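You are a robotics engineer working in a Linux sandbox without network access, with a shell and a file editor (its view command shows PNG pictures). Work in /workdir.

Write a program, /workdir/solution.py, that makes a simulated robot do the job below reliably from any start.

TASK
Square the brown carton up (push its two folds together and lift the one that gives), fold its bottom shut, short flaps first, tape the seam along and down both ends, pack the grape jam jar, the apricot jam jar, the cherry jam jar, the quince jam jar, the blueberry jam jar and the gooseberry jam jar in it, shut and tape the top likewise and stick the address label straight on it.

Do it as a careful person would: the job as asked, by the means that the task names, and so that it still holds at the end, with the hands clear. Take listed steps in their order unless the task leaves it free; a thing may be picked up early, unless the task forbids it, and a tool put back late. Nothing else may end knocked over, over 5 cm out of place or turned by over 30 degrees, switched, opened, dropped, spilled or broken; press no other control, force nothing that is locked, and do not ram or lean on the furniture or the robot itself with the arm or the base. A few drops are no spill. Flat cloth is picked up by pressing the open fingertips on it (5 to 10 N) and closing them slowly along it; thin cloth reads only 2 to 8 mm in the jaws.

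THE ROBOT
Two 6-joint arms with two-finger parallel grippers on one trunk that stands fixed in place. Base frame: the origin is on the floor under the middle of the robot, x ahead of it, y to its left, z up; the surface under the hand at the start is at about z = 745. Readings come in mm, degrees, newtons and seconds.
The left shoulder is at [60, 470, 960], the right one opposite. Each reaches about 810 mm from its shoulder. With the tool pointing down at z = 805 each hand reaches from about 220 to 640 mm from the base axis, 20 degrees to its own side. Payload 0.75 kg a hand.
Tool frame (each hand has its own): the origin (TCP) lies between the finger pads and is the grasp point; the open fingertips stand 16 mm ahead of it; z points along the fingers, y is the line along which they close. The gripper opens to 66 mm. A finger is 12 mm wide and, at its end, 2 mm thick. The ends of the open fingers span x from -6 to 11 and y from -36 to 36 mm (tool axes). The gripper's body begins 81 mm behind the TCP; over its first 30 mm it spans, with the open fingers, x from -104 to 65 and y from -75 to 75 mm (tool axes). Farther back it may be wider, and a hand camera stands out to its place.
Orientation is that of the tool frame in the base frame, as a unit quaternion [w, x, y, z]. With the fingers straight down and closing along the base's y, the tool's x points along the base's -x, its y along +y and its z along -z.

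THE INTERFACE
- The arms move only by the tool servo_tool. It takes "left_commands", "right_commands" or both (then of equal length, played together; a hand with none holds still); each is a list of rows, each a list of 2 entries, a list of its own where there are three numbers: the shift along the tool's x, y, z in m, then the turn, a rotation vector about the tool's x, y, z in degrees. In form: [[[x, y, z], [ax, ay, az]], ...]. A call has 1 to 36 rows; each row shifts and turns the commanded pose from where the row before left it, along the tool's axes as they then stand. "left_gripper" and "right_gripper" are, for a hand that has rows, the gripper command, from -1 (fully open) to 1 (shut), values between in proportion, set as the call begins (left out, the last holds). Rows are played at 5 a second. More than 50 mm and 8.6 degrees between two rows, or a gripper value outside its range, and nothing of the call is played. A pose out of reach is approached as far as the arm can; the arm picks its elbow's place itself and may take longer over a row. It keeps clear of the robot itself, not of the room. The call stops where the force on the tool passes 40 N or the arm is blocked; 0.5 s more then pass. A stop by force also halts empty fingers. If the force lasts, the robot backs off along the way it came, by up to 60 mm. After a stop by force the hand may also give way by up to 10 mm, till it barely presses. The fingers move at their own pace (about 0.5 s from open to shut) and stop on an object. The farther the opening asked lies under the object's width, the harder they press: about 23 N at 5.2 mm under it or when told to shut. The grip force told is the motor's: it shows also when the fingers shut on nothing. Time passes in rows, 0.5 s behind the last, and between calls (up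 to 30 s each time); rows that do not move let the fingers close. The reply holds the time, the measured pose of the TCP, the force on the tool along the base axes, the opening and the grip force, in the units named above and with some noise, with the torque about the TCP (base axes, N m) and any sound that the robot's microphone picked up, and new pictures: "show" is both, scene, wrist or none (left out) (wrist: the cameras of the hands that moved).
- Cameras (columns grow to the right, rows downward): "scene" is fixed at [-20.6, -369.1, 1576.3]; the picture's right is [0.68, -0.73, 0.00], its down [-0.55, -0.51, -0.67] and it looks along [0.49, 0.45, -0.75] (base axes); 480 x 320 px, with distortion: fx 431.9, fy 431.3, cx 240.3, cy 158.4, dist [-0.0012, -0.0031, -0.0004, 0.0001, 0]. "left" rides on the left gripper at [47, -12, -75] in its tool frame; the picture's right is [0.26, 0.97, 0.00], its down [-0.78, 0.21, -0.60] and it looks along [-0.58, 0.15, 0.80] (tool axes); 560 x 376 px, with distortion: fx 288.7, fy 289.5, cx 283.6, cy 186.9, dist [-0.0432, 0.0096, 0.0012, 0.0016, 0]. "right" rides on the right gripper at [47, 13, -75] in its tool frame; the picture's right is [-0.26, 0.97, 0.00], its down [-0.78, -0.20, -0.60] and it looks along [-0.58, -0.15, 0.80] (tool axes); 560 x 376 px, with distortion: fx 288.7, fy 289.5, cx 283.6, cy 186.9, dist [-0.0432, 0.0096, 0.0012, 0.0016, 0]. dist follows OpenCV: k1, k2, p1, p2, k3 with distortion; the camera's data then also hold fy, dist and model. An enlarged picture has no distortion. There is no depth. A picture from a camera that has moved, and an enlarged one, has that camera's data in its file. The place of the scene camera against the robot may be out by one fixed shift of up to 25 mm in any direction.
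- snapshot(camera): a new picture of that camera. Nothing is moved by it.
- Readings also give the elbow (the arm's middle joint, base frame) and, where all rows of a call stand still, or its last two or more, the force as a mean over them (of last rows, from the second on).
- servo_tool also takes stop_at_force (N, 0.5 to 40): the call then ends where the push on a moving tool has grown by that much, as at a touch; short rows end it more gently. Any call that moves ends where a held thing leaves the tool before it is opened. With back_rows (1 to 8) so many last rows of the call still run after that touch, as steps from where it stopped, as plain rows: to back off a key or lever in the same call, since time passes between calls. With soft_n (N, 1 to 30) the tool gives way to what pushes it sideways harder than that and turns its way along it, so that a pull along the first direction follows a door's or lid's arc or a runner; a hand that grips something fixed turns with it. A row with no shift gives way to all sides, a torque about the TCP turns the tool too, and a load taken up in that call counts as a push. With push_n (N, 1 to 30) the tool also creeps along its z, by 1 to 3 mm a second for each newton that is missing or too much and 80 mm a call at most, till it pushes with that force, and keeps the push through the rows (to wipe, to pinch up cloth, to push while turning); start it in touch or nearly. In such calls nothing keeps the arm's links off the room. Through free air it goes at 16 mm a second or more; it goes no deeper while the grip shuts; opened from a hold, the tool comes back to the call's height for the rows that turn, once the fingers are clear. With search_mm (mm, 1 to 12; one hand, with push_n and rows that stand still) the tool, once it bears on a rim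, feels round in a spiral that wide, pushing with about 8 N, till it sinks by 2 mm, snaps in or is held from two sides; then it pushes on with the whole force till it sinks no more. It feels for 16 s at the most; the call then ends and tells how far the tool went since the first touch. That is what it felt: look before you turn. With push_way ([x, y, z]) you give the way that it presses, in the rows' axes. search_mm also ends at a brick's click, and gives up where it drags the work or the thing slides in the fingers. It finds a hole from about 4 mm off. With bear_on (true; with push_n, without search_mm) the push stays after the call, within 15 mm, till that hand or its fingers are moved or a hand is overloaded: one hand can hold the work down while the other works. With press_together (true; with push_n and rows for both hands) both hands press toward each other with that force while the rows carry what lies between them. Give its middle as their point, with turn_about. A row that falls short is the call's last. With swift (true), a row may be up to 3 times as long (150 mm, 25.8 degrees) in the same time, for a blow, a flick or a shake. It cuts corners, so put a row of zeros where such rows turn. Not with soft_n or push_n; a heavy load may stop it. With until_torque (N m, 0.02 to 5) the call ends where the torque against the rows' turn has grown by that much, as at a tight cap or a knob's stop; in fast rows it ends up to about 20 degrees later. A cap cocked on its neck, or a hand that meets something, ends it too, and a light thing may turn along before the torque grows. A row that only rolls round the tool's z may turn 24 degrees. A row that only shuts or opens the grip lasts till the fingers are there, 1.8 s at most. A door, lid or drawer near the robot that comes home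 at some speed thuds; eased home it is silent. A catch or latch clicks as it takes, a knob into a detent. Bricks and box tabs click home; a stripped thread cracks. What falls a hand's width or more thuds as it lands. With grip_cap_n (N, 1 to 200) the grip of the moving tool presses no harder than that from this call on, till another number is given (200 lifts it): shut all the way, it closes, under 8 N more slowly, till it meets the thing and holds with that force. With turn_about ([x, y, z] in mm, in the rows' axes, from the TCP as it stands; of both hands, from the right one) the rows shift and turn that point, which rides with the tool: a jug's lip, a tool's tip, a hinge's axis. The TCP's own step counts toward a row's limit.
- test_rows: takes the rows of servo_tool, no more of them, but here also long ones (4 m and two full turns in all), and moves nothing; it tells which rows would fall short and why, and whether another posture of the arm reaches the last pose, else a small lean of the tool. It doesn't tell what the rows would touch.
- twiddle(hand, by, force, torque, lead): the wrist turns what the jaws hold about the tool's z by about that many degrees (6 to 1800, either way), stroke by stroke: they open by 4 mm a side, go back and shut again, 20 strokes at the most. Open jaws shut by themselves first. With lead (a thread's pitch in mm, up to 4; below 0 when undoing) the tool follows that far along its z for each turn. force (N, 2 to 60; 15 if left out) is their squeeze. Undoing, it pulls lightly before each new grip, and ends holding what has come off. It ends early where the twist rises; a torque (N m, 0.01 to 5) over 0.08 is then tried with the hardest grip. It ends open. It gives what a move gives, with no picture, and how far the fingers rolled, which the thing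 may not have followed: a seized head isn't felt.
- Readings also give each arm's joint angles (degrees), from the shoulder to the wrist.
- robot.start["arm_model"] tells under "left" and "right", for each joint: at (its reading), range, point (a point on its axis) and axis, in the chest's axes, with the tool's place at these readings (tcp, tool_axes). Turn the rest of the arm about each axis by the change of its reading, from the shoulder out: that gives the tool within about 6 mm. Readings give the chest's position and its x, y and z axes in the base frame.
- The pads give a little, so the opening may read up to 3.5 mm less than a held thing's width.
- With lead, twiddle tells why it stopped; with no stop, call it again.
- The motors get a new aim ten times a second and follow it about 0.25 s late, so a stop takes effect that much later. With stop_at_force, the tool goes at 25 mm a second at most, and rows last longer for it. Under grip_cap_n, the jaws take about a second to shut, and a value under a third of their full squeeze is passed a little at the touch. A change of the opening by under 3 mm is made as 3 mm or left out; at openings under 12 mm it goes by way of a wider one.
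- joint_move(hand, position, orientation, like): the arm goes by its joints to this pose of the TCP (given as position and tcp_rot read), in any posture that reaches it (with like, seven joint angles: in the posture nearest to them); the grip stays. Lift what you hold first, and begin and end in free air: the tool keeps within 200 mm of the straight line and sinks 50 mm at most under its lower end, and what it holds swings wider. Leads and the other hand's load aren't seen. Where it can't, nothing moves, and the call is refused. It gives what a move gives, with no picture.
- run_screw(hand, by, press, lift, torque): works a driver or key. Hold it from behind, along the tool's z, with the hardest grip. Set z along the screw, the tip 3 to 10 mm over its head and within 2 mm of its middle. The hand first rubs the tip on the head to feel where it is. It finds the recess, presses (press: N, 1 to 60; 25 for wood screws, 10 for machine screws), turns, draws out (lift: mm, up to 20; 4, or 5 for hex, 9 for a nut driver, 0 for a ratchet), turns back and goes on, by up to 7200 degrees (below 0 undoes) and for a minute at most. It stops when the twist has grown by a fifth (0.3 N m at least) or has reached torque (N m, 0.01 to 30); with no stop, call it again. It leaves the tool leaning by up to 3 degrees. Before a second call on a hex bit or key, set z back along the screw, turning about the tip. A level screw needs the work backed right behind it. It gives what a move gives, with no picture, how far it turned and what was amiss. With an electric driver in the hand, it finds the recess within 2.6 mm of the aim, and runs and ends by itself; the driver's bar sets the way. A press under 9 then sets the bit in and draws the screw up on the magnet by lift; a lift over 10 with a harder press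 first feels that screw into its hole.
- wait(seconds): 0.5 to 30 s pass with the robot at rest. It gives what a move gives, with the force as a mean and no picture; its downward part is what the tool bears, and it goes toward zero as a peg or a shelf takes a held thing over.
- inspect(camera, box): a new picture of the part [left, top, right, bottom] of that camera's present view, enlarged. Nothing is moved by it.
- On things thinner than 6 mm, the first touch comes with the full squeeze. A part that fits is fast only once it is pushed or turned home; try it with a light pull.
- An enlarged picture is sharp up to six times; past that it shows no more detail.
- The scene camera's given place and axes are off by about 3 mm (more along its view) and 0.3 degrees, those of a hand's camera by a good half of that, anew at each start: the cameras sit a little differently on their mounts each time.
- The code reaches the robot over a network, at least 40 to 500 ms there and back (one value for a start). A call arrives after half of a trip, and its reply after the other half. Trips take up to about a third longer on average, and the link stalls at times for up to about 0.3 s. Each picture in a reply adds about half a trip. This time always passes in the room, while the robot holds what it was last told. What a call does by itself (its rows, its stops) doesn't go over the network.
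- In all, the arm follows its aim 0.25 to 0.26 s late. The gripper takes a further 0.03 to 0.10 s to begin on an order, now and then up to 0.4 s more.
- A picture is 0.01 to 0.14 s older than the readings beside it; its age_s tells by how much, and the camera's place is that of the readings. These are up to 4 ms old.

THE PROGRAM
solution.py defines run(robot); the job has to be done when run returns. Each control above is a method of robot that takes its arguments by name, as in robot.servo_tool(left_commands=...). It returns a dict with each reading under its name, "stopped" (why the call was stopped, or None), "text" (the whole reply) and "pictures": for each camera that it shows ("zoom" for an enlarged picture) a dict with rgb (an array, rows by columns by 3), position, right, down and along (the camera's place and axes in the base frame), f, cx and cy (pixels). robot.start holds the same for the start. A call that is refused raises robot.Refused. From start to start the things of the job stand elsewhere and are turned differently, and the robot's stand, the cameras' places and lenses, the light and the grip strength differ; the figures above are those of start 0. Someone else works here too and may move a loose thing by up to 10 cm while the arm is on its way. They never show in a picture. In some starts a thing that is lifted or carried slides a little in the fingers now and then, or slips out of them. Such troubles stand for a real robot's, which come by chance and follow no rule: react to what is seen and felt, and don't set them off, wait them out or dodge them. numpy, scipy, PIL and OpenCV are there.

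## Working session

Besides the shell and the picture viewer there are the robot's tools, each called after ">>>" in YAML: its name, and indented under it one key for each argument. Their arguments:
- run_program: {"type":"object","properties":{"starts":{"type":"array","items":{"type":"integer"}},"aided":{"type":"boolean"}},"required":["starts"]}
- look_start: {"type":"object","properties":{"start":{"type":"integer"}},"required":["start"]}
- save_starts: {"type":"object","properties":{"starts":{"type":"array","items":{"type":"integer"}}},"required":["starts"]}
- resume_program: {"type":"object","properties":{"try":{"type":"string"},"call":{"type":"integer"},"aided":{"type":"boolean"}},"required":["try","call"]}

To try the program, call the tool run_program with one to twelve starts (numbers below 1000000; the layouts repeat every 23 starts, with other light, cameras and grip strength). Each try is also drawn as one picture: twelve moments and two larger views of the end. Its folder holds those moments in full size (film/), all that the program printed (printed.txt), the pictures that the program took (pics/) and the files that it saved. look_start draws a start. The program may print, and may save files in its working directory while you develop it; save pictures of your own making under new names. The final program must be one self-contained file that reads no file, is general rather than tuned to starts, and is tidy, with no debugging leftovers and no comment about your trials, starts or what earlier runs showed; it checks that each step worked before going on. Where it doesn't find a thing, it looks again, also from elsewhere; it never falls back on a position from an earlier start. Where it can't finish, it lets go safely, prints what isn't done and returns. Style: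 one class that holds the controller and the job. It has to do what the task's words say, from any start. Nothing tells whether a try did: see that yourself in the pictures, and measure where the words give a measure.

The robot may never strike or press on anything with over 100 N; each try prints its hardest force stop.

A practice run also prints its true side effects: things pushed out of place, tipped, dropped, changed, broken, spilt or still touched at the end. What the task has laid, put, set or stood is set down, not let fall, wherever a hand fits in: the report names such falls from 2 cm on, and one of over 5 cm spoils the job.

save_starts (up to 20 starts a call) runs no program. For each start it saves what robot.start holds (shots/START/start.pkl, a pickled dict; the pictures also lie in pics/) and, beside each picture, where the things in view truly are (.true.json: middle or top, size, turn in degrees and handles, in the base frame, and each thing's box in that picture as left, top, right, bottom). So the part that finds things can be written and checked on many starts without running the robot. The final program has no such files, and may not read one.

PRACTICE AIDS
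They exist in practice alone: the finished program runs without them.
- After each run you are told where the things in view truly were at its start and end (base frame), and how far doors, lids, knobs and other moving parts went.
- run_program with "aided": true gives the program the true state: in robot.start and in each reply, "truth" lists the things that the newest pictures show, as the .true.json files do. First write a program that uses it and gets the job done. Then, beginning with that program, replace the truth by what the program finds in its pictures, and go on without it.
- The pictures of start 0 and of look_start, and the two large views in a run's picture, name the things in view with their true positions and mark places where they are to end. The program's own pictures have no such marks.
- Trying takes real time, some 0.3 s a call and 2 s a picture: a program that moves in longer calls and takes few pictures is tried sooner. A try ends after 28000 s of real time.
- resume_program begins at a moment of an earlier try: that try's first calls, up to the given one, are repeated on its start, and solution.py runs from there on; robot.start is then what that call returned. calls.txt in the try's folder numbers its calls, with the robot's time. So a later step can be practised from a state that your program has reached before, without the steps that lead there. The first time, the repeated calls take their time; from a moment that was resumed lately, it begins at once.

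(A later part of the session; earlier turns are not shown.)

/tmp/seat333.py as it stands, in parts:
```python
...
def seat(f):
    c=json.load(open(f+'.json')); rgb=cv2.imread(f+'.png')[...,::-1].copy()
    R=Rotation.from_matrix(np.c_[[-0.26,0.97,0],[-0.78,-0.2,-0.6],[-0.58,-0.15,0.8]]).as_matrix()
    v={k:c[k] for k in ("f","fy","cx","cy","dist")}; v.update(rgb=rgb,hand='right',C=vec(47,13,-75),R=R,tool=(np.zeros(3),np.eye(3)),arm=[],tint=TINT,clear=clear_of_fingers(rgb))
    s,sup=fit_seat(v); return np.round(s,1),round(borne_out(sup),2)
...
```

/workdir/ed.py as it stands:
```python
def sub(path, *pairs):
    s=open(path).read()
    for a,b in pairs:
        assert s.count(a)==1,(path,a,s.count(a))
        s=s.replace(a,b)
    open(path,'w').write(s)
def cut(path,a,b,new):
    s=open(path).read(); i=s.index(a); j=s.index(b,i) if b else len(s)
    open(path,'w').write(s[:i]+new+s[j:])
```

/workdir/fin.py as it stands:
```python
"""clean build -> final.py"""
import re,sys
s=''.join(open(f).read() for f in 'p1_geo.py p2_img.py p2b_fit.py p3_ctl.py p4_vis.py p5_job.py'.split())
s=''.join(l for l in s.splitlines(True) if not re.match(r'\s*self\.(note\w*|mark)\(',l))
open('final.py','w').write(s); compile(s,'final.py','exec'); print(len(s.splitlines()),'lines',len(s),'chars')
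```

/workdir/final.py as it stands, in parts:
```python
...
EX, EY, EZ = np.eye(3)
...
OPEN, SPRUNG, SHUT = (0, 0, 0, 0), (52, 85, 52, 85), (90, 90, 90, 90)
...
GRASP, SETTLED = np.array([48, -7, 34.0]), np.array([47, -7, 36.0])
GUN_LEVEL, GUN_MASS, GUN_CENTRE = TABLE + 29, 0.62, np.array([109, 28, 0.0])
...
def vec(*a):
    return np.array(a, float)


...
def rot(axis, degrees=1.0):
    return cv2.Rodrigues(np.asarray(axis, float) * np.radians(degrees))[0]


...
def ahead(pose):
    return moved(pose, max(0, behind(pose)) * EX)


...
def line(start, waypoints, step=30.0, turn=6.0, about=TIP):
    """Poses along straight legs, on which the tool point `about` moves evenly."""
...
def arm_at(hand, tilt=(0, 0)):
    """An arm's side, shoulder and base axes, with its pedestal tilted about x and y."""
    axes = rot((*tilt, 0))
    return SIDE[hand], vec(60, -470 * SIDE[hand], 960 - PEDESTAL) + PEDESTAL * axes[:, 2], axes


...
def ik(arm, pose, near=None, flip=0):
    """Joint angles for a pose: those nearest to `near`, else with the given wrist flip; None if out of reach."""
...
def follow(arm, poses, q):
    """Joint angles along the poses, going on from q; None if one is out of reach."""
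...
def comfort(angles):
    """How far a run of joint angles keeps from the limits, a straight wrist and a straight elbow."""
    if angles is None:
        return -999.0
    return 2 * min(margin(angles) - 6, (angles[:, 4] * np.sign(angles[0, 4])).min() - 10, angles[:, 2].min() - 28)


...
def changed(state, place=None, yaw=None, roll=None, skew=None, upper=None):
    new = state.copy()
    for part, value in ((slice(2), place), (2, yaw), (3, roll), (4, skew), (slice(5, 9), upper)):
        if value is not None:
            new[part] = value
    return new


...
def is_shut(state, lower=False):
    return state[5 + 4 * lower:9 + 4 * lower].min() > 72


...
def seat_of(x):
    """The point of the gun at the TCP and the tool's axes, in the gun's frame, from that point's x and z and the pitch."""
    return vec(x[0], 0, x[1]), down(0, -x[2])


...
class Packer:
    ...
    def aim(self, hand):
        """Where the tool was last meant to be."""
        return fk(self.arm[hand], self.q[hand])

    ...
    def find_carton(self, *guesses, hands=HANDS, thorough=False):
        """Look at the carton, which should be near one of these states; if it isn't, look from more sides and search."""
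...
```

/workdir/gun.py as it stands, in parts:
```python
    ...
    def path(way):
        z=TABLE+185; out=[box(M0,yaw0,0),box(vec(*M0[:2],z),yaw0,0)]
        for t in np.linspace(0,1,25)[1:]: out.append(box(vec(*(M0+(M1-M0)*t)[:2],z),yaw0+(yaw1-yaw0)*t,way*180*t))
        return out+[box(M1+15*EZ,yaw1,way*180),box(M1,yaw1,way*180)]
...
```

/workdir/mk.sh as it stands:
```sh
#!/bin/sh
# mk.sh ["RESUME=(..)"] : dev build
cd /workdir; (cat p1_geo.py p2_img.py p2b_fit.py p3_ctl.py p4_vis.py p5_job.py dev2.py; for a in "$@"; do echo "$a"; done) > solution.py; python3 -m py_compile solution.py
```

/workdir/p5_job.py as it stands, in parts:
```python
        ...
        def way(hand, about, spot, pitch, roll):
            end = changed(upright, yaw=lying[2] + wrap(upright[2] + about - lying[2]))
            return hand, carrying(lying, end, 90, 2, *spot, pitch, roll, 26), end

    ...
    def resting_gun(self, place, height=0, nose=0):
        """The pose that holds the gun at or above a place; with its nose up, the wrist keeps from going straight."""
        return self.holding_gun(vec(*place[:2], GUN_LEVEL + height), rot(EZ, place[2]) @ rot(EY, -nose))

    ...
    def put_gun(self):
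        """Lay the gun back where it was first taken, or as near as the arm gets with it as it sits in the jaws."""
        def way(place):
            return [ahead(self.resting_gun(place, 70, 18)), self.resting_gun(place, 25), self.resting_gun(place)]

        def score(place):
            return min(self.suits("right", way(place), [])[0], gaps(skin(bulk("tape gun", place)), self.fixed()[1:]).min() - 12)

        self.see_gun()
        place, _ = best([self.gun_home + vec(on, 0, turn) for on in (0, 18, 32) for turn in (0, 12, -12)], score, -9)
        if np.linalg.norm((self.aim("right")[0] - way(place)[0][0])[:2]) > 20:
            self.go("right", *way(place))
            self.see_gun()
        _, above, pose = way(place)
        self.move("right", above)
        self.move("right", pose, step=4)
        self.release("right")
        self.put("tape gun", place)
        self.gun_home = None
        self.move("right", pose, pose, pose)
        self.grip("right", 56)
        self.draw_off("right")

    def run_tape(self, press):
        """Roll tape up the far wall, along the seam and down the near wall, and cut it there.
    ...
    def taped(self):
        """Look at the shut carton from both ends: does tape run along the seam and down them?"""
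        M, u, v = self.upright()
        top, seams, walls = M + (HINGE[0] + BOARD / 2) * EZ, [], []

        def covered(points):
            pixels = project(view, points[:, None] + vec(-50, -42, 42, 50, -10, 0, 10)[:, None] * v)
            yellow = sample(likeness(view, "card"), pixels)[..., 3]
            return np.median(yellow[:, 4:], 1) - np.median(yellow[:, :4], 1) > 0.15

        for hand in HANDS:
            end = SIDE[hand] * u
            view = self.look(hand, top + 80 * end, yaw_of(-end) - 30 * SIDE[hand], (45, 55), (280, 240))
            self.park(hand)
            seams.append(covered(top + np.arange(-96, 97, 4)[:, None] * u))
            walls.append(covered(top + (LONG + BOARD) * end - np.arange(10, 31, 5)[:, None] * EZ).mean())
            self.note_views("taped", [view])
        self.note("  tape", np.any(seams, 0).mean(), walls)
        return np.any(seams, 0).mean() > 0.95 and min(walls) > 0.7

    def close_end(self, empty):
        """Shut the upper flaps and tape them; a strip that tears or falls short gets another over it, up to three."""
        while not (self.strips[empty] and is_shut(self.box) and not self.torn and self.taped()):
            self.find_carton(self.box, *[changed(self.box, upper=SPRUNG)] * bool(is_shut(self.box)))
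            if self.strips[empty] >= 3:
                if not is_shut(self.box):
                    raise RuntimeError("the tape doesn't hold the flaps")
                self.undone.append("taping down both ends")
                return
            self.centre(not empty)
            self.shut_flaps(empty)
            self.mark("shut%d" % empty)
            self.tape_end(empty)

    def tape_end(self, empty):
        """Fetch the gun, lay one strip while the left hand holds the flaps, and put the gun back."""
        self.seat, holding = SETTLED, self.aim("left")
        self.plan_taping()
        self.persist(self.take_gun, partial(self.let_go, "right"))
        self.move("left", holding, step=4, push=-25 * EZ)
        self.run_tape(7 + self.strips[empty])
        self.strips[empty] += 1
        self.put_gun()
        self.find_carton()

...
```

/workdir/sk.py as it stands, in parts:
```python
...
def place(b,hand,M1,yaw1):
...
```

View /workdir/v/m.png

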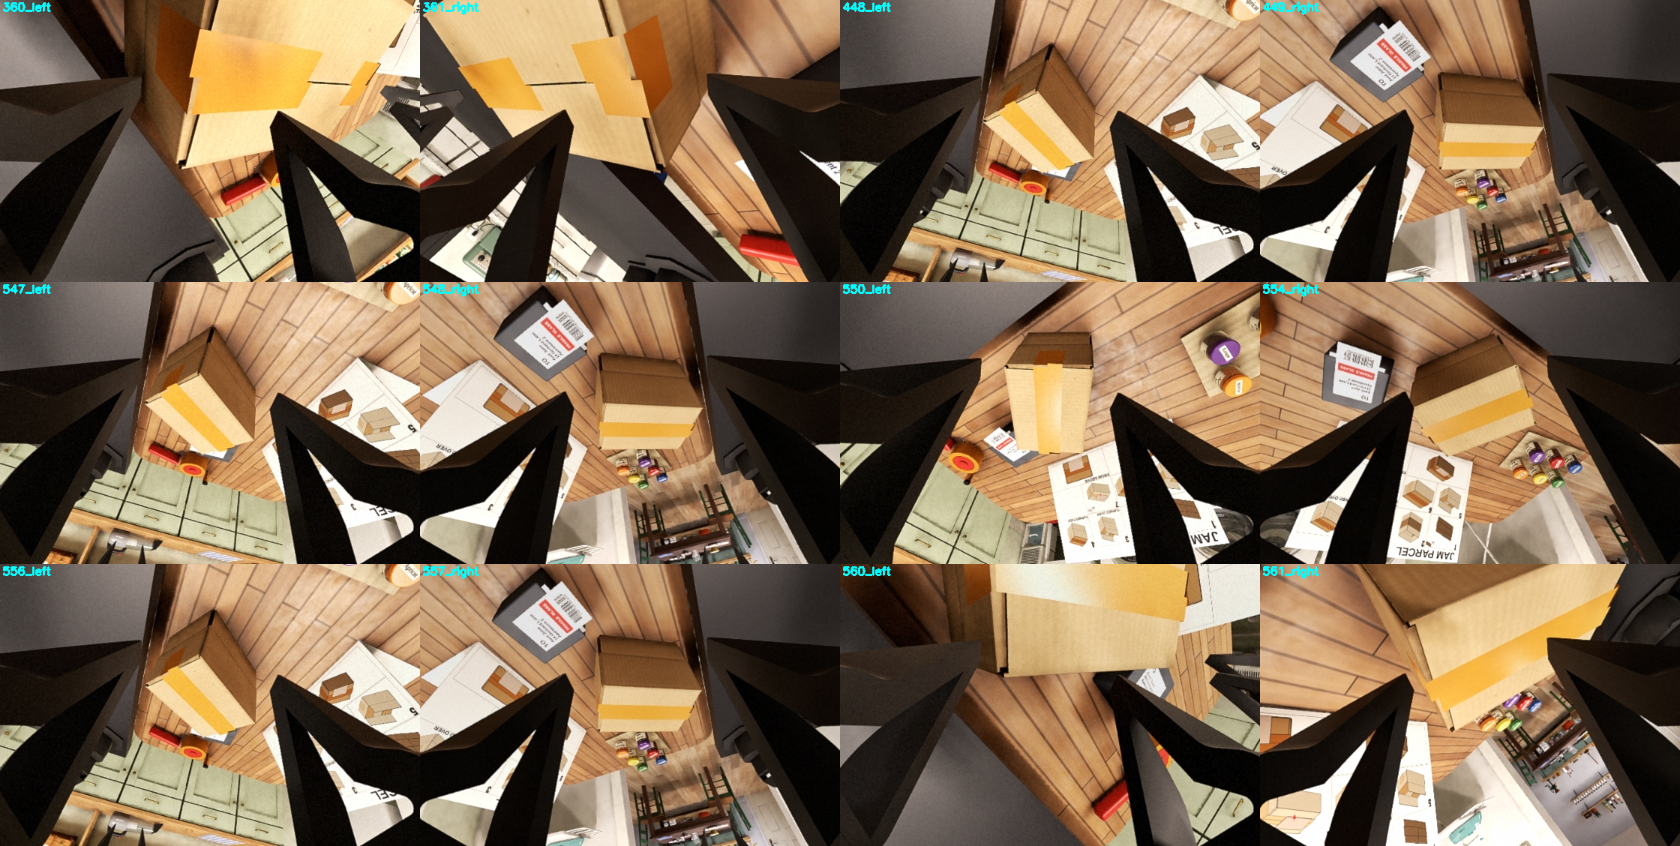

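```bash
cd /workdir; cat > /tmp/e163.py <<'EOF'
import sys; sys.path.insert(0,'/workdir')
from ed import sub
sub('p5_job.py',
('''        def way(place):
            return [ahead(self.resting_gun(place, 70, 18)), self.resting_gun(place, 25), self.resting_gun(place)]
''','''        def way(place):
            nose = max(0, SETTLED[2] - self.seat[2])
            return [ahead(self.resting_gun(place, 70, 18 + nose)), self.resting_gun(place, 25, nose),
                    self.resting_gun(place, 0, max(0, nose - 7))]
'''),
('''        if np.linalg.norm((self.aim("right")[0] - way(place)[0][0])[:2]) > 20:
''','''        if (np.linalg.norm((self.aim("right")[0] - way(place)[0][0])[:2]) > 20
                or self.suits("right", [self.aim("right"), *way(place)[1:]], [], q=self.q["right"])[0] < -10):
'''),
('''        """Look at the shut carton from both ends: does tape run along the seam and down them?"""
''','''        """Look at the carton from both ends: is it shut, and does tape run along the seam and down them?"""
        if not is_shut(self.box):
            self.find_carton(changed(self.box, upper=SHUT), self.box, thorough=True)
            if not is_shut(self.box):
                return False
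'''),
('''gets another over it, up to three."""
        while not (self.strips[empty] and is_shut(self.box) and not self.torn and self.taped()):
''','''gets another over it, up to four."""
        while not (self.strips[empty] >= (4 if self.torn else 1) and self.taped()):
'''),
('''            if self.strips[empty] >= 3:
''','''            if self.strips[empty] >= 4:
'''),
('''        self.run_tape(7 + self.strips[empty])
''','''        self.run_tape(7 + min(2, self.strips[empty]))
'''))
EOF
python3 /tmp/e163.py; python3 fin.py; python3 /tmp/lint.py; grep -n "\.angle\b" final.py; grep -n "^SHUT\|SPRUNG" p1_geo.py | head -3
cat > /tmp/k163.py <<'EOF'
import sys,glob,json
sys.path.insert(0,'/workdir')
from final import *
arm=arm_at('right')
def rest(seat,place,h=0,nose=0):
    point,R=seat_of(seat); axes=rot(EZ,place[2])@rot(EY,-nose)
    return vec(*place[:2],GUN_LEVEL+h)+axes@point, axes@R
def suits(poses):
    if any(ik(arm,p) is None for p in poses): return -999
    poses=line(poses[0],poses,35,12)
    return max(comfort(follow(arm,poses,ik(arm,poses[0],flip=f))) for f in (0,1))
for x,y,yaw in ((305,-437,0),(280,-420,-12),(280,-460,12),(330,-420,12),(330,-460,-12),(350,-440,0)):
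    row=[]
    for pitch in (15,22,27,31,36,44,52):
        sd=vec(47,-10,pitch); n=max(0,36-pitch); pl=vec(x,y,yaw)
        old=suits([ahead(rest(sd,pl,70,18)),rest(sd,pl,25),rest(sd,pl)])
        new=suits([ahead(rest(sd,pl,70,18+n)),rest(sd,pl,25,n),rest(sd,pl,0,max(0,n-7))])
        row.append((pitch,round(old),round(new)))
    print(x,y,yaw,row)
EOF
python3 /tmp/k163.py; sed -n '/^def fit_carton/,/^def /p' p2b_fit.py; grep -h "tape gun" runs/15[4-7]*/log.txt 2>/dev/null | head -20
```

```text
2530 lines 128550 chars
class Packer 996
attr never read angle
no docstring __init__ 1002
no docstring steps 2502
no docstring planned 1513
prints:
2499 print("Trouble:", trouble)
2526 print("Not done: " + "; ".join(self.undone) if self.undone else "The parcel is done.")
651:        key.angle = 0
30:OPEN, SPRUNG, SHUT = (0, 0, 0, 0), (52, 85, 52, 85), (90, 90, 90, 90)
305 -437 0 [(15, -9, 9), (22, -13, 12), (27, -4, 13), (31, 9, 13), (36, 13, 13), (44, 8, 8), (52, 11, 11)]
280 -420 -12 [(15, -3, 15), (22, 1, 15), (27, 9, 15), (31, 15, 15), (36, 14, 14), (44, 15, 15), (52, 16, 16)]
280 -460 12 [(15, -11, 7), (22, -12, 7), (27, 1, 7), (31, 8, 7), (36, 7, 7), (44, 7, 7), (52, 8, 8)]
330 -420 12 [(15, -16, 2), (22, -28, 5), (27, -11, 7), (31, 3, 15), (36, 21, 21), (44, 18, 18), (52, 15, 15)]
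330 -460 -12 [(15, 0, 6), (22, -8, 8), (27, -3, 10), (31, 7, 18), (36, 24, 24), (44, 19, 19), (52, 17, 17)]
350 -440 0 [(15, -10, -1), (22, -15, 1), (27, -12, 3), (31, 0, 11), (36, 17, 17), (44, 25, 25), (52, 22, 22)]
def fit_carton(views, guesses, others, span=110, turns=(0, -8, 8, -16, 16)):
    """The carton's state that suits the views best, near one of the guesses or with another skew and other flaps."""
    def from_(start):
        return fit(views, "card", plates, start, carton_spread(start), others)

    def scan(k, values):
        one = np.arange(13) == k
        fits = [fit(views, "card", plates, np.where(one, value, found[0]), one * 12, others, (7, 4, 2)) for value in values]
        return likeliest([found, from_(likeliest(fits)[0])], 7)

    found = likeliest([locate(views, "card", plates, guess, carton_spread(guess), span, turns, others, 3)
                       for guess in guesses], 12)
    found = scan(4, range(5, 140, 15))
    if carton_spread(found[0])[5]:
        for k in range(5, 9):
            found = scan(k, range(-30, 106, 15))
    for jolt in np.random.default_rng(0).normal(0, 0.35, (8, 13)) * CARTON_SPREAD * (np.arange(13) < 5):
        found = likeliest([found, from_(found[0] + jolt)], 2)
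    return from_(plainest(found[0]))


def slots_in(views, flat):
.see sight_all tape gun 305 -338 -0 0.77/222 err -2 1 -0
.see sight_all tape gun 304 -338 -0 0.77/210 err -3 1 -0
.see sight_all tape gun 306 -338 0 0.85/213 err -1 1 0
.see sight_all tape gun 285 -413 -19 0.74/154 err -1 -0 1
.see sight_all tape gun 287 -414 -19 0.83/155 err 1 -1 1
.see sight_all tape gun 305 -339 0 0.79/222 err -2 0 0
.see sight_all tape gun 306 -338 -0 0.84/222 err -1 1 -0
.see sight_all tape gun 285 -413 -19 0.74/153 err -1 0 1
.see sight_all tape gun 287 -414 -19 0.84/154 err 1 -1 1
.see sight_all tape gun 286 -412 -20 0.75/214 err -0 1 0
.see sight_all tape gun 287 -415 -19 0.85/216 err 1 -2 1
.see sight_all tape gun 286 -413 -19 0.75/189 err 0 -0 1
.see sight_all tape gun 288 -415 -19 0.85/192 err 2 -2 1
.see sight_all tape gun 305 -338 -0 0.78/220 err -2 1 -0
.see sight_all tape gun 306 -338 -0 0.84/222 err -1 1 -0
.see sight_all tape gun 304 -338 -0 0.76/240 err -3 1 -0
.see sight_all tape gun 306 -338 -0 0.83/241 err -1 1 -0
.see sight_all tape gun 304 -337 -0 0.74/217 err -3 2 -0
.see sight_all tape gun 307 -338 0 0.85/218 err 0 1 0
```

```bash
cd /workdir; ./mk.sh "MAXTROUBLE=14" >/dev/null 2>&1; (timeout 100 python3 dry.py 0 2>&1 | tail -8) ; python3 fin.py; cp final.py solution.py; mkdir -p bak/163; cp p*.py final.py bak/163/; cmp final.py solution.py && python3 -c "import solution" && sed -n '/def put_gun/,/def run_tape/p;/def taped/,/def tape_end/p' solution.py; nproc
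```

```text
0 GO ST TU RO1 RO1 SW1 SW1 SW1 ri TI ri       RO1 RO1 SW-2 SW-2 SW-2 LA3 end 13s
2530 lines 128550 chars
    def put_gun(self):
        """Lay the gun back where it was first taken, or as near as the arm gets with it as it sits in the jaws."""
        def way(place):
            nose = max(0, SETTLED[2] - self.seat[2])
            return [ahead(self.resting_gun(place, 70, 18 + nose)), self.resting_gun(place, 25, nose),
                    self.resting_gun(place, 0, max(0, nose - 7))]

        def score(place):
            return min(self.suits("right", way(place), [])[0], gaps(skin(bulk("tape gun", place)), self.fixed()[1:]).min() - 12)

        self.see_gun()
        place, _ = best([self.gun_home + vec(on, 0, turn) for on in (0, 18, 32) for turn in (0, 12, -12)], score, -9)
        if (np.linalg.norm((self.aim("right")[0] - way(place)[0][0])[:2]) > 20
                or self.suits("right", [self.aim("right"), *way(place)[1:]], [], q=self.q["right"])[0] < -10):
            self.go("right", *way(place))
            self.see_gun()
        _, above, pose = way(place)
        self.move("right", above)
        self.move("right", pose, step=4)
        self.release("right")
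        self.put("tape gun", place)
        self.gun_home = None
        self.move("right", pose, pose, pose)
        self.grip("right", 56)
        self.draw_off("right")

    def run_tape(self, press):
    def taped(self):
        """Look at the carton from both ends: is it shut, and does tape run along the seam and down them?"""
        if not is_shut(self.box):
            self.find_carton(changed(self.box, upper=SHUT), self.box, thorough=True)
            if not is_shut(self.box):
                return False
        M, u, v = self.upright()
        top, seams, walls = M + (HINGE[0] + BOARD / 2) * EZ, [], []

        def covered(points):
            pixels = project(view, points[:, None] + vec(-50, -42, 42, 50, -10, 0, 10)[:, None] * v)
            yellow = sample(likeness(view, "card"), pixels)[..., 3]
            return np.median(yellow[:, 4:], 1) - np.median(yellow[:, :4], 1) > 0.15

        for hand in HANDS:
            end = SIDE[hand] * u
            view = self.look(hand, top + 80 * end, yaw_of(-end) - 30 * SIDE[hand], (45, 55), (280, 240))
            self.park(hand)
            seams.append(covered(top + np.arange(-96, 97, 4)[:, None] * u))
            walls.append(covered(top + (LONG + BOARD) * end - np.arange(10, 31, 5)[:, None] * EZ).mean())
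        return np.any(seams, 0).mean() > 0.95 and min(walls) > 0.7

    def close_end(self, empty):
        """Shut the upper flaps and tape them; a strip that tears or falls short gets another over it, up to four."""
        while not (self.strips[empty] >= (4 if self.torn else 1) and self.taped()):
            self.find_carton(self.box, *[changed(self.box, upper=SPRUNG)] * bool(is_shut(self.box)))
            if self.strips[empty] >= 4:
                if not is_shut(self.box):
                    raise RuntimeError("the tape doesn't hold the flaps")
                self.undone.append("taping down both ends")
                return
            self.centre(not empty)
            self.shut_flaps(empty)
            self.tape_end(empty)

    def tape_end(self, empty):
2
```

>>> run_program:
  starts: [345,346,351,352,355,356,357,359,362,364,365,367]

```text
start 345: the program ran to its end; ended at 1460 s after 700 calls; force stops 0; side effects: none; picture: runs/163_start345/film.png
truly, at the start (base frame, mm): brown carton middle [335.0, 33.0, 747.0], turned 10.0 degrees; grape jam jar middle [436.0, 412.0, 783.0], turned -159.0 degrees; brown carton inside top [342.0, -8.0, 818.0], turned 10.0 degrees; apricot jam jar middle [348.0, 392.0, 783.0], turned 179.0 degrees; cherry jam jar middle [455.0, 327.0, 783.0], turned -147.0 degrees; quince jam jar middle [368.0, 306.0, 783.0], turned -172.0 degrees; blueberry jam jar middle [475.0, 241.0, 783.0], turned -167.0 degrees; gooseberry jam jar middle [387.0, 221.0, 783.0], turned -155.0 degrees; address label middle [489.0, -284.0, 820.0], turned -91.0 degrees; brown carton left bottom flap middle [319.0, -51.0, 753.0], turned to 0.0 degrees (shut 90.0, open 0.0); brown carton left wall middle [305.0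, 28.0, 753.0], turned to 2.0 degrees (shut 90.0, open 0.0); brown carton front bottom flap middle [350.0, -49.0, 747.0], turned to 0.0 degrees (shut 90.0, open 0.0); brown carton left top flap middle [291.0, 107.0, 753.0], turned to 0.0 degrees (shut 90.0, open 0.0); brown carton back bottom flap middle [487.0, -24.0, 756.0], turned to 0.0 degrees (shut 90.0, open 0.0); brown carton back wall middle [472.0, 59.0, 756.0], turned to 178.0 degrees (shut 90.0, open 0.0); brown carton front top flap middle [320.0, 116.0, 747.0], turned to 0.0 degrees (shut 90.0, open 0.0)
truly, at the end (base frame, mm): brown carton middle [372.0, 72.0, 795.0], turned -35.0 degrees; address label middle [310.0, 2.0, 845.0], turned -125.0 degrees; brown carton left top flap middle [275.0, 51.0, 839.0], turned to 89.9 degrees (shut 90.0, open 0.0); brown carton front top flap middle [352.0, 42.0, 843.0], turned to 90.2 degrees (shut 90.0, open 0.0); brown carton back top flap middle [308.0, -15.0, 843.0], turned to 90.2 degrees (shut 90.0, open 0.0); jam jar board middle [412.0, 316.0, 750.0], turned -167.0 degrees; brown carton left wall middle [246.0, 72.0, 795.0], turned to 91.5 degrees (shut 90.0, open 0.0); brown carton right top flap middle [385.0, -23.0, 839.0], turned to 89.9 degrees (shut 90.0, open 0.0); red tape gun middle [378.0, -462.0, 774.0], turned -9.0 degrees; label feeder middle [515.0, -284.0, 782.0], turned -91.0 degrees; brown carton back wall middle [288.0, -44.0, 795.0], turned to 88.5 degrees (shut 90.0, open 0.0); brown carton right wall middle [414.0, -44.0, 795.0], turned to 91.5 degrees (shut 90.0, open 0.0)
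truly, parts that move: brown carton left bottom flap turns from 90 (shut) to 0 (open) degrees: 0 at the start, -2.1 to 93 on the way, 89.7 at the end; brown carton left wall turns from 90 (shut) to 0 (open) degrees: 2 at the start, 2 to 135 on the way, 91.5 at the end; brown carton front bottom flap turns from 90 (shut) to 0 (open) degrees: 0 at the start, -4.5 to 90.4 on the way, 90 at the end; brown carton left top flap turns from 90 (shut) to 0 (open) degrees: 0 at the start, -43.9 to 90 on the way, 89.9 at the end; brown carton back bottom flap turns from 90 (shut) to 0 (open) degrees: 0 at the start, -11.6 to 90.3 on the way, 90 at the end; brown carton back wall turns from 90 (shut) to 0 (open) degrees: 178 at the start, 45 to 178 on the way, 88.5 at the end; brown carton front top flap turns from 90 (shut) to 0 (open) degrees: 0 at the start, -22.8 to 90.3 on the way, 90.2 at the end; brown carton back top flap turns from 90 (shut) to 0 (open) degrees: 0 at the start, -0.1 to 90.3 on the way, 90.2 at the end
Trouble: the apricot isn't where it was
The parcel is done.

start 346: the program ran to its end; ended at 1339 s after 686 calls; force stops 0; side effects: none; picture: runs/163_start346/film.png
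truly, at the start (base frame, mm): grape jam jar middle [573.0, 439.0, 783.0], turned 136.0 degrees; brown carton inside top [314.0, -72.0, 818.0], turned 11.0 degrees; apricot jam jar middle [517.0, 510.0, 783.0], turned 114.0 degrees; cherry jam jar middle [504.0, 385.0, 783.0], turned 148.0 degrees; quince jam jar middle [448.0, 455.0, 783.0], turned 123.0 degrees; blueberry jam jar middle [435.0, 330.0, 783.0], turned 128.0 degrees; gooseberry jam jar middle [379.0, 400.0, 783.0], turned 140.0 degrees; address label middle [441.0, -212.0, 820.0], turned -96.0 degrees; brown carton left wall middle [276.0, -36.0, 753.0], turned to 2.0 degrees (shut 90.0, open 0.0); brown carton back wall middle [443.0, -5.0, 756.0], turned to 178.0 degrees (shut 90.0, open 0.0); brown carton front top flap middle [290.0, 52.0, 747.0], turned to 0.0 degrees (shut 90.0, open 0.0); brown carton left top flap middle [262.0, 43.0, 753.0], turned to 0.0 degrees (shut 90.0, open 0.0); brown carton back top flap middle [428.0, 78.0, 756.0], turned to 0.0 degrees (shut 90.0, open 0.0); brown carton front bottom flap middle [321.0, -113.0, 747.0], turned to 0.0 degrees (shut 90.0, open 0.0); brown carton left bottom flap middle [291.0, -115.0, 753.0], turned to 0.0 degrees (shut 90.0, open 0.0); brown carton back bottom flap middle [459.0, -87.0, 756.0], turned to 0.0 degrees (shut 90.0, open 0.0)
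truly, at the end (base frame, mm): brown carton middle [380.0, 66.0, 795.0], turned -37.0 degrees; address label middle [313.0, -6.0, 845.0], turned -128.0 degrees; brown carton left top flap middle [282.0, 48.0, 839.0], turned to 89.9 degrees (shut 90.0, open 0.0); brown carton front top flap middle [359.0, 37.0, 843.0], turned to 90.2 degrees (shut 90.0, open 0.0); brown carton back top flap middle [312.0, -18.0, 843.0], turned to 90.2 degrees (shut 90.0, open 0.0); label feeder middle [467.0, -215.0, 782.0], turned -96.0 degrees; red tape gun middle [407.0, -426.0, 774.0], turned 12.0 degrees; brown carton left wall middle [254.0, 71.0, 795.0], turned to 91.6 degrees (shut 90.0, open 0.0); brown carton right top flap middle [389.0, -29.0, 839.0], turned to 89.9 degrees (shut 90.0, open 0.0); brown carton back wall middle [291.0, -47.0, 795.0], turned to 88.4 degrees (shut 90.0, open 0.0); brown carton right wall middle [417.0, -52.0, 795.0], turned to 91.6 degrees (shut 90.0, open 0.0); jam jar board middle [476.0, 420.0, 750.0], turned 128.0 degrees
truly, parts that move: brown carton left wall turns from 90 (shut) to 0 (open) degrees: 2 at the start, 2 to 135 on the way, 91.6 at the end; brown carton back wall turns from 90 (shut) to 0 (open) degrees: 178 at the start, 45 to 178 on the way, 88.4 at the end; brown carton front top flap turns from 90 (shut) to 0 (open) degrees: 0 at the start, -22.7 to 90.3 on the way, 90.2 at the end; brown carton left top flap turns from 90 (shut) to 0 (open) degrees: 0 at the start, -44.1 to 90 on the way, 89.9 at the end; brown carton back top flap turns from 90 (shut) to 0 (open) degrees: 0 at the start, 0 to 90.3 on the way, 90.2 at the end; brown carton front bottom flap turns from 90 (shut) to 0 (open) degrees: 0 at the start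, -5.9 to 90.3 on the way, 90 at the end; brown carton left bottom flap turns from 90 (shut) to 0 (open) degrees: 0 at the start, -1.3 to 100.9 on the way, 89.7 at the end; brown carton back bottom flap turns from 90 (shut) to 0 (open) degrees: 0 at the start, -11 to 90.3 on the way, 90 at the end
The parcel is done.

start 351: the program ran to its end; ended at 1409 s after 721 calls; force stops 0; side effects: none; picture: runs/163_start351/film.png
truly, at the start (base frame, mm): brown carton middle [362.0, 123.0, 747.0], turned -70.0 degrees; grape jam jar middle [487.0, 352.0, 783.0], turned 67.0 degrees; brown carton inside top [323.0, 109.0, 818.0], turned -70.0 degrees; apricot jam jar middle [533.0, 429.0, 783.0], turned 45.0 degrees; cherry jam jar middle [411.0, 397.0, 783.0], turned 79.0 degrees; quince jam jar middle [457.0, 474.0, 783.0], turned 54.0 degrees; blueberry jam jar middle [336.0, 442.0, 783.0], turned 59.0 degrees; gooseberry jam jar middle [382.0, 519.0, 783.0], turned 71.0 degrees; address label middle [466.0, -175.0, 820.0], turned -91.0 degrees; brown carton front bottom flap middle [283.0, 95.0, 747.0], turned to 0.0 degrees (shut 90.0, open 0.0); brown carton left bottom flap middle [277.0, 125.0, 753.0], turned to 0.0 degrees (shut 90.0, open 0.0); brown carton back bottom flap middle [330.0, -37.0, 756.0], turned to 0.0 degrees (shut 90.0, open 0.0); brown carton left wall middle [352.0, 152.0, 753.0], turned to 2.0 degrees (shut 90.0, open 0.0); brown carton back wall middle [409.0, -9.0, 756.0], turned to 178.0 degrees (shut 90.0, open 0.0); jam jar board middle [434.0, 436.0, 750.0], turned 59.0 degrees; brown carton left top flap middle [427.0, 178.0, 753.0], turned to 0.0 degrees (shut 90.0, open 0.0)
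truly, at the end (base frame, mm): brown carton middle [365.0, 84.0, 795.0], turned -35.0 degrees; address label middle [297.0, 9.0, 845.0], turned -125.0 degrees; brown carton left top flap middle [267.0, 63.0, 839.0], turned to 89.7 degrees (shut 90.0, open 0.0); red tape gun middle [395.0, -317.0, 774.0], turned 3.0 degrees; brown carton front top flap middle [344.0, 55.0, 843.0], turned to 90.0 degrees (shut 90.0, open 0.0); brown carton left wall middle [238.0, 84.0, 795.0], turned to 91.4 degrees (shut 90.0, open 0.0); brown carton back top flap middle [300.0, -2.0, 843.0], turned to 89.9 degrees (shut 90.0, open 0.0); brown carton right top flap middle [377.0, -11.0, 839.0], turned to 89.7 degrees (shut 90.0, open 0.0); label feeder middle [492.0, -175.0, 782.0], turned -91.0 degrees; brown carton back wall middle [280.0, -32.0, 795.0], turned to 88.6 degrees (shut 90.0, open 0.0); jam jar board middle [434.0, 436.0, 750.0], turned 59.0 degrees; brown carton right wall middle [406.0, -32.0, 795.0], turned to 91.4 degrees (shut 90.0, open 0.0)
truly, parts that move: brown carton front bottom flap turns from 90 (shut) to 0 (open) degrees: 0 at the start, -5.8 to 90.3 on the way, 90 at the end; brown carton left bottom flap turns from 90 (shut) to 0 (open) degrees: 0 at the start, -0.6 to 96.6 on the way, 89.7 at the end; brown carton back bottom flap turns from 90 (shut) to 0 (open) degrees: 0 at the start, -11 to 90.3 on the way, 90 at the end; brown carton left wall turns from 90 (shut) to 0 (open) degrees: 2 at the start, 2 to 135 on the way, 91.4 at the end; brown carton back wall turns from 90 (shut) to 0 (open) degrees: 178 at the start, 45 to 178 on the way, 88.6 at the end; brown carton left top flap turns from 90 (shut) to 0 (open) degrees: 0 at the start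, -44.2 to 90 on the way, 89.7 at the end; brown carton front top flap turns from 90 (shut) to 0 (open) degrees: 0 at the start, -23.1 to 90.3 on the way, 90 at the end; brown carton back top flap turns from 90 (shut) to 0 (open) degrees: 0 at the start, -0.3 to 90.3 on the way, 89.9 at the end
Trouble: the gooseberry isn't where it was
The parcel is done.

start 352: the program ran to its end; ended at 1478 s after 682 calls; force stops 0; side effects: none; picture: runs/163_start352/film.png
truly, at the start (base frame, mm): grape jam jar middle [443.0, 450.0, 783.0], turned -92.0 degrees; brown carton inside top [378.0, 31.0, 818.0], turned -23.0 degrees; apricot jam jar middle [427.0, 362.0, 783.0], turned -114.0 degrees; cherry jam jar middle [530.0, 434.0, 783.0], turned -80.0 degrees; quince jam jar middle [514.0, 346.0, 783.0], turned -105.0 degrees; blueberry jam jar middle [616.0, 419.0, 783.0], turned -100.0 degrees; gooseberry jam jar middle [600.0, 330.0, 783.0], turned -88.0 degrees; address label middle [519.0, -188.0, 820.0], turned -123.0 degrees; brown carton left bottom flap middle [336.0, 8.0, 753.0], turned to 0.0 degrees (shut 90.0, open 0.0); brown carton front bottom flap middle [362.0, -7.0, 747.0], turned to 0.0 degrees (shut 90.0, open 0.0); brown carton left wall middle [367.0, 82.0, 753.0], turned to 2.0 degrees (shut 90.0, open 0.0); brown carton back bottom flap middle [490.0, -63.0, 756.0], turned to 0.0 degrees (shut 90.0, open 0.0); brown carton left top flap middle [399.0, 155.0, 753.0], turned to 0.0 degrees (shut 90.0, open 0.0); brown carton back wall middle [524.0, 14.0, 756.0], turned to 178.0 degrees (shut 90.0, open 0.0); brown carton front top flap middle [428.0, 147.0, 747.0], turned to 0.0 degrees (shut 90.0, open 0.0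); brown carton back top flap middle [557.0, 91.0, 756.0], turned to 0.0 degrees (shut 90.0, open 0.0)
truly, at the end (base frame, mm): brown carton middle [379.0, 74.0, 795.0], turned -36.0 degrees; address label middle [309.0, -1.0, 845.0], turned -127.0 degrees; brown carton left top flap middle [281.0, 55.0, 839.0], turned to 89.9 degrees (shut 90.0, open 0.0); brown carton front top flap middle [358.0, 45.0, 843.0], turned to 90.2 degrees (shut 90.0, open 0.0); red tape gun middle [419.0, -402.0, 774.0], turned 9.0 degrees; brown carton left wall middle [253.0, 77.0, 795.0], turned to 91.5 degrees (shut 90.0, open 0.0); brown carton back top flap middle [312.0, -11.0, 843.0], turned to 90.2 degrees (shut 90.0, open 0.0); brown carton right top flap middle [389.0, -21.0, 839.0], turned to 89.9 degrees (shut 90.0, open 0.0); brown carton back wall middle [291.0, -40.0, 795.0], turned to 88.5 degrees (shut 90.0, open 0.0); brown carton right wall middle [417.0, -43.0, 795.0], turned to 91.5 degrees (shut 90.0, open 0.0); label feeder middle [541.0, -202.0, 782.0], turned -123.0 degrees
truly, parts that move: brown carton left bottom flap turns from 90 (shut) to 0 (open) degrees: 0 at the start, -0.2 to 90.8 on the way, 89.7 at the end; brown carton front bottom flap turns from 90 (shut) to 0 (open) degrees: 0 at the start, -5.3 to 90.3 on the way, 90 at the end; brown carton left wall turns from 90 (shut) to 0 (open) degrees: 2 at the start, 2 to 135 on the way, 91.5 at the end; brown carton back bottom flap turns from 90 (shut) to 0 (open) degrees: 0 at the start, -10.3 to 90.3 on the way, 90 at the end; brown carton left top flap turns from 90 (shut) to 0 (open) degrees: 0 at the start, -43 to 90 on the way, 89.9 at the end; brown carton back wall turns from 90 (shut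) to 0 (open) degrees: 178 at the start, 45 to 178 on the way, 88.5 at the end; brown carton front top flap turns from 90 (shut) to 0 (open) degrees: 0 at the start, -22.8 to 90.3 on the way, 90.2 at the end; brown carton back top flap turns from 90 (shut) to 0 (open) degrees: 0 at the start, 0 to 90.3 on the way, 90.2 at the end
The parcel is done.

start 355: the program ran to its end; ended at 1595 s after 749 calls; force stops 0; side effects: none; picture: runs/163_start355/film.png
truly, at the start (base frame, mm): brown carton middle [381.0, 30.0, 747.0], turned -6.0 degrees; grape jam jar middle [361.0, 350.0, 783.0], turned -87.0 degrees; brown carton inside top [377.0, -12.0, 818.0], turned -6.0 degrees; apricot jam jar middle [352.0, 260.0, 783.0], turned -109.0 degrees; cherry jam jar middle [448.0, 342.0, 783.0], turned -75.0 degrees; quince jam jar middle [440.0, 252.0, 783.0], turned -100.0 degrees; blueberry jam jar middle [536.0, 333.0, 783.0], turned -95.0 degrees; gooseberry jam jar middle [527.0, 244.0, 783.0], turned -83.0 degrees; address label middle [454.0, -177.0, 820.0], turned -103.0 degrees; brown carton left wall middle [351.0, 33.0, 753.0], turned to 2.0 degrees (shut 90.0, open 0.0); brown carton left bottom flap middle [343.0, -47.0, 753.0], turned to 0.0 degrees (shut 90.0, open 0.0); brown carton front bottom flap middle [373.0, -54.0, 747.0], turned to 0.0 degrees (shut 90.0, open 0.0); brown carton left top flap middle [359.0, 112.0, 753.0], turned to 0.0 degrees (shut 90.0, open 0.0); brown carton front top flap middle [390.0, 113.0, 747.0], turned to 0.0 degrees (shut 90.0, open 0.0); brown carton back wall middle [520.0, 16.0, 756.0], turned to 178.0 degrees (shut 90.0, open 0.0); brown carton back bottom flap middle [512.0,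 -68.0, 756.0], turned to 0.0 degrees (shut 90.0, open 0.0)
truly, at the end (base frame, mm): brown carton middle [275.0, -49.0, 864.0], turned -37.0 degrees; grape jam jar middle [361.0, 350.0, 783.0], turned -87.0 degrees; brown carton inside top [318.0, 9.0, 906.0], turned -37.0 degrees; apricot jam jar middle [352.0, 260.0, 783.0], turned -109.0 degrees; cherry jam jar middle [448.0, 342.0, 783.0], turned -75.0 degrees; quince jam jar middle [440.0, 252.0, 783.0], turned -100.0 degrees; blueberry jam jar middle [536.0, 333.0, 783.0], turned -95.0 degrees; gooseberry jam jar middle [527.0, 244.0, 783.0], turned -83.0 degrees; address label middle [454.0, -177.0, 820.0], turned -103.0 degrees; brown carton left bottom flap middle [263.0, 52.0, 908.0], turned to 90.0 degrees (shut 90.0, open 0.0); brown carton back bottom flap middle [334.0, 42.0, 912.0], turned to 90.3 degrees (shut 90.0, open 0.0); brown carton left wall middle [234.0, 72.0, 864.0], turned to 92.6 degrees (shut 90.0, open 0.0); brown carton front bottom flap middle [296.0, -20.0, 912.0], turned to 90.3 degrees (shut 90.0, open 0.0); brown carton back wall middle [355.0, 70.0, 864.0], turned to 87.4 degrees (shut 90.0, open 0.0); brown carton right bottom flap middle [367.0, -30.0, 908.0], turned to 90.0 degrees (shut 90.0, open 0.0); red tape gun middle [378.0, -379.0, 774.0], turned 13.0 degrees
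truly, parts that move: brown carton left wall turns from 90 (shut) to 0 (open) degrees: 2 at the start, 2 to 135 on the way, 92.6 at the end; brown carton left bottom flap turns from 90 (shut) to 0 (open) degrees: 0 at the start, -1.6 to 97.3 on the way, 90 at the end; brown carton front bottom flap turns from 90 (shut) to 0 (open) degrees: 0 at the start, -5.7 to 90.3 on the way, 90.3 at the end; brown carton left top flap turns from 90 (shut) to 0 (open) degrees: 0 at the start, -0.8 to 0.2 on the way, -0.6 at the end; brown carton front top flap turns from 90 (shut) to 0 (open) degrees: 0 at the start, -0.3 to 2.1 on the way, 1.3 at the end; brown carton back wall turns from 90 (shut) to 0 (open) degrees: 178 at the start, 45 to 178 on the way, 87.4 at the end; brown carton back bottom flap turns from 90 (shut) to 0 (open) degrees: 0 at the start, -10.9 to 90.3 on the way, 90.3 at the end; brown carton back top flap turns from 90 (shut) to 0 (open) degrees: 0 at the start, -0.5 to 1.6 on the way, -0.3 at the end
Trouble: the right hand can't reach its place
Trouble: the right hand can't reach its place
Trouble: the right hand can't reach its place
Trouble: the right hand can't reach its place
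Trouble: the right hand can't reach its place
Trouble: the right hand can't reach its place
Trouble: the right hand can't reach its place
Not done: shutting and taping its bottom; turning it over; packing the grape jam jar; packing the apricot jam jar; packing the cherry jam jar; packing the quince jam jar; packing the blueberry jam jar; packing the gooseberry jam jar; shutting and taping its top; sticking the label on

start 356: the program ran to its end; ended at 1702 s after 763 calls; force stops 0; side effects: none; picture: runs/163_start356/film.png
truly, at the start (base frame, mm): grape jam jar middle [426.0, 258.0, 783.0], turned 36.0 degrees; brown carton inside top [318.0, 4.0, 818.0], turned 13.0 degrees; apricot jam jar middle [506.0, 300.0, 783.0], turned 14.0 degrees; cherry jam jar middle [385.0, 336.0, 783.0], turned 48.0 degrees; quince jam jar middle [465.0, 378.0, 783.0], turned 23.0 degrees; blueberry jam jar middle [345.0, 414.0, 783.0], turned 28.0 degrees; gooseberry jam jar middle [424.0, 456.0, 783.0], turned 40.0 degrees; address label middle [474.0, -202.0, 820.0], turned -107.0 degrees; brown carton left wall middle [279.0, 39.0, 753.0], turned to 2.0 degrees (shut 90.0, open 0.0); brown carton left bottom flap middle [297.0, -39.0, 753.0], turned to 0.0 degrees (shut 90.0, open 0.0); brown carton front bottom flap middle [327.0, -36.0, 747.0], turned to 0.0 degrees (shut 90.0, open 0.0); brown carton left top flap middle [260.0, 116.0, 753.0], turned to 0.0 degrees (shut 90.0, open 0.0); brown carton front top flap middle [289.0, 127.0, 747.0], turned to 0.0 degrees (shut 90.0, open 0.0); brown carton back wall middle [444.0, 77.0, 756.0], turned to 178.0 degrees (shut 90.0, open 0.0); jam jar board middle [425.0, 357.0, 750.0], turned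 28.0 degrees; brown carton back bottom flap middle [463.0, -4.0, 756.0], turned to 0.0 degrees (shut 90.0, open 0.0)
truly, at the end (base frame, mm): brown carton middle [287.0, -41.0, 795.0], turned 143.0 degrees; address label middle [306.0, 1.0, 845.0], turned -127.0 degrees; brown carton right top flap middle [278.0, 54.0, 839.0], turned to 89.9 degrees (shut 90.0, open 0.0); brown carton back top flap middle [354.0, 44.0, 843.0], turned to 90.2 degrees (shut 90.0, open 0.0); red tape gun middle [394.0, -430.0, 774.0], turned 12.0 degrees; brown carton right wall middle [250.0, 76.0, 795.0], turned to 91.4 degrees (shut 90.0, open 0.0); brown carton front top flap middle [309.0, -12.0, 843.0], turned to 90.2 degrees (shut 90.0, open 0.0); jam jar board middle [425.0, 357.0, 750.0], turned 28.0 degrees; brown carton left top flap middle [385.0, -23.0, 839.0], turned to 89.9 degrees (shut 90.0, open 0.0); brown carton back wall middle [376.0, 72.0, 795.0], turned to 88.6 degrees (shut 90.0, open 0.0); label feeder middle [499.0, -209.0, 782.0], turned -107.0 degrees; brown carton left wall middle [413.0, -45.0, 795.0], turned to 91.4 degrees (shut 90.0, open 0.0)
truly, parts that move: brown carton left wall turns from 90 (shut) to 0 (open) degrees: 2 at the start, 2 to 135 on the way, 91.4 at the end; brown carton left bottom flap turns from 90 (shut) to 0 (open) degrees: 0 at the start, -0.3 to 94.3 on the way, 89.7 at the end; brown carton front bottom flap turns from 90 (shut) to 0 (open) degrees: 0 at the start, -0.7 to 90.3 on the way, 90 at the end; brown carton left top flap turns from 90 (shut) to 0 (open) degrees: 0 at the start, -53 to 92.6 on the way, 89.9 at the end; brown carton front top flap turns from 90 (shut) to 0 (open) degrees: 0 at the start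, 0 to 90.3 on the way, 90.2 at the end; brown carton back wall turns from 90 (shut) to 0 (open) degrees: 178 at the start, 45 to 178 on the way, 88.6 at the end; brown carton back bottom flap turns from 90 (shut) to 0 (open) degrees: 0 at the start, -11.2 to 90.3 on the way, 90 at the end; brown carton back top flap turns from 90 (shut) to 0 (open) degrees: 0 at the start, -23.5 to 90.3 on the way, 90.2 at the end
Trouble: the grape isn't where it was
Trouble: stopped in row 5 (left hand): the held thing left the tool; the commanded pose is now the measured one
Trouble: the tape gun has slid in the jaws
The parcel is done.

start 357: the program ran to its end; ended at 1544 s after 737 calls; force stops 0; side effects: none; picture: runs/163_start357/film.png
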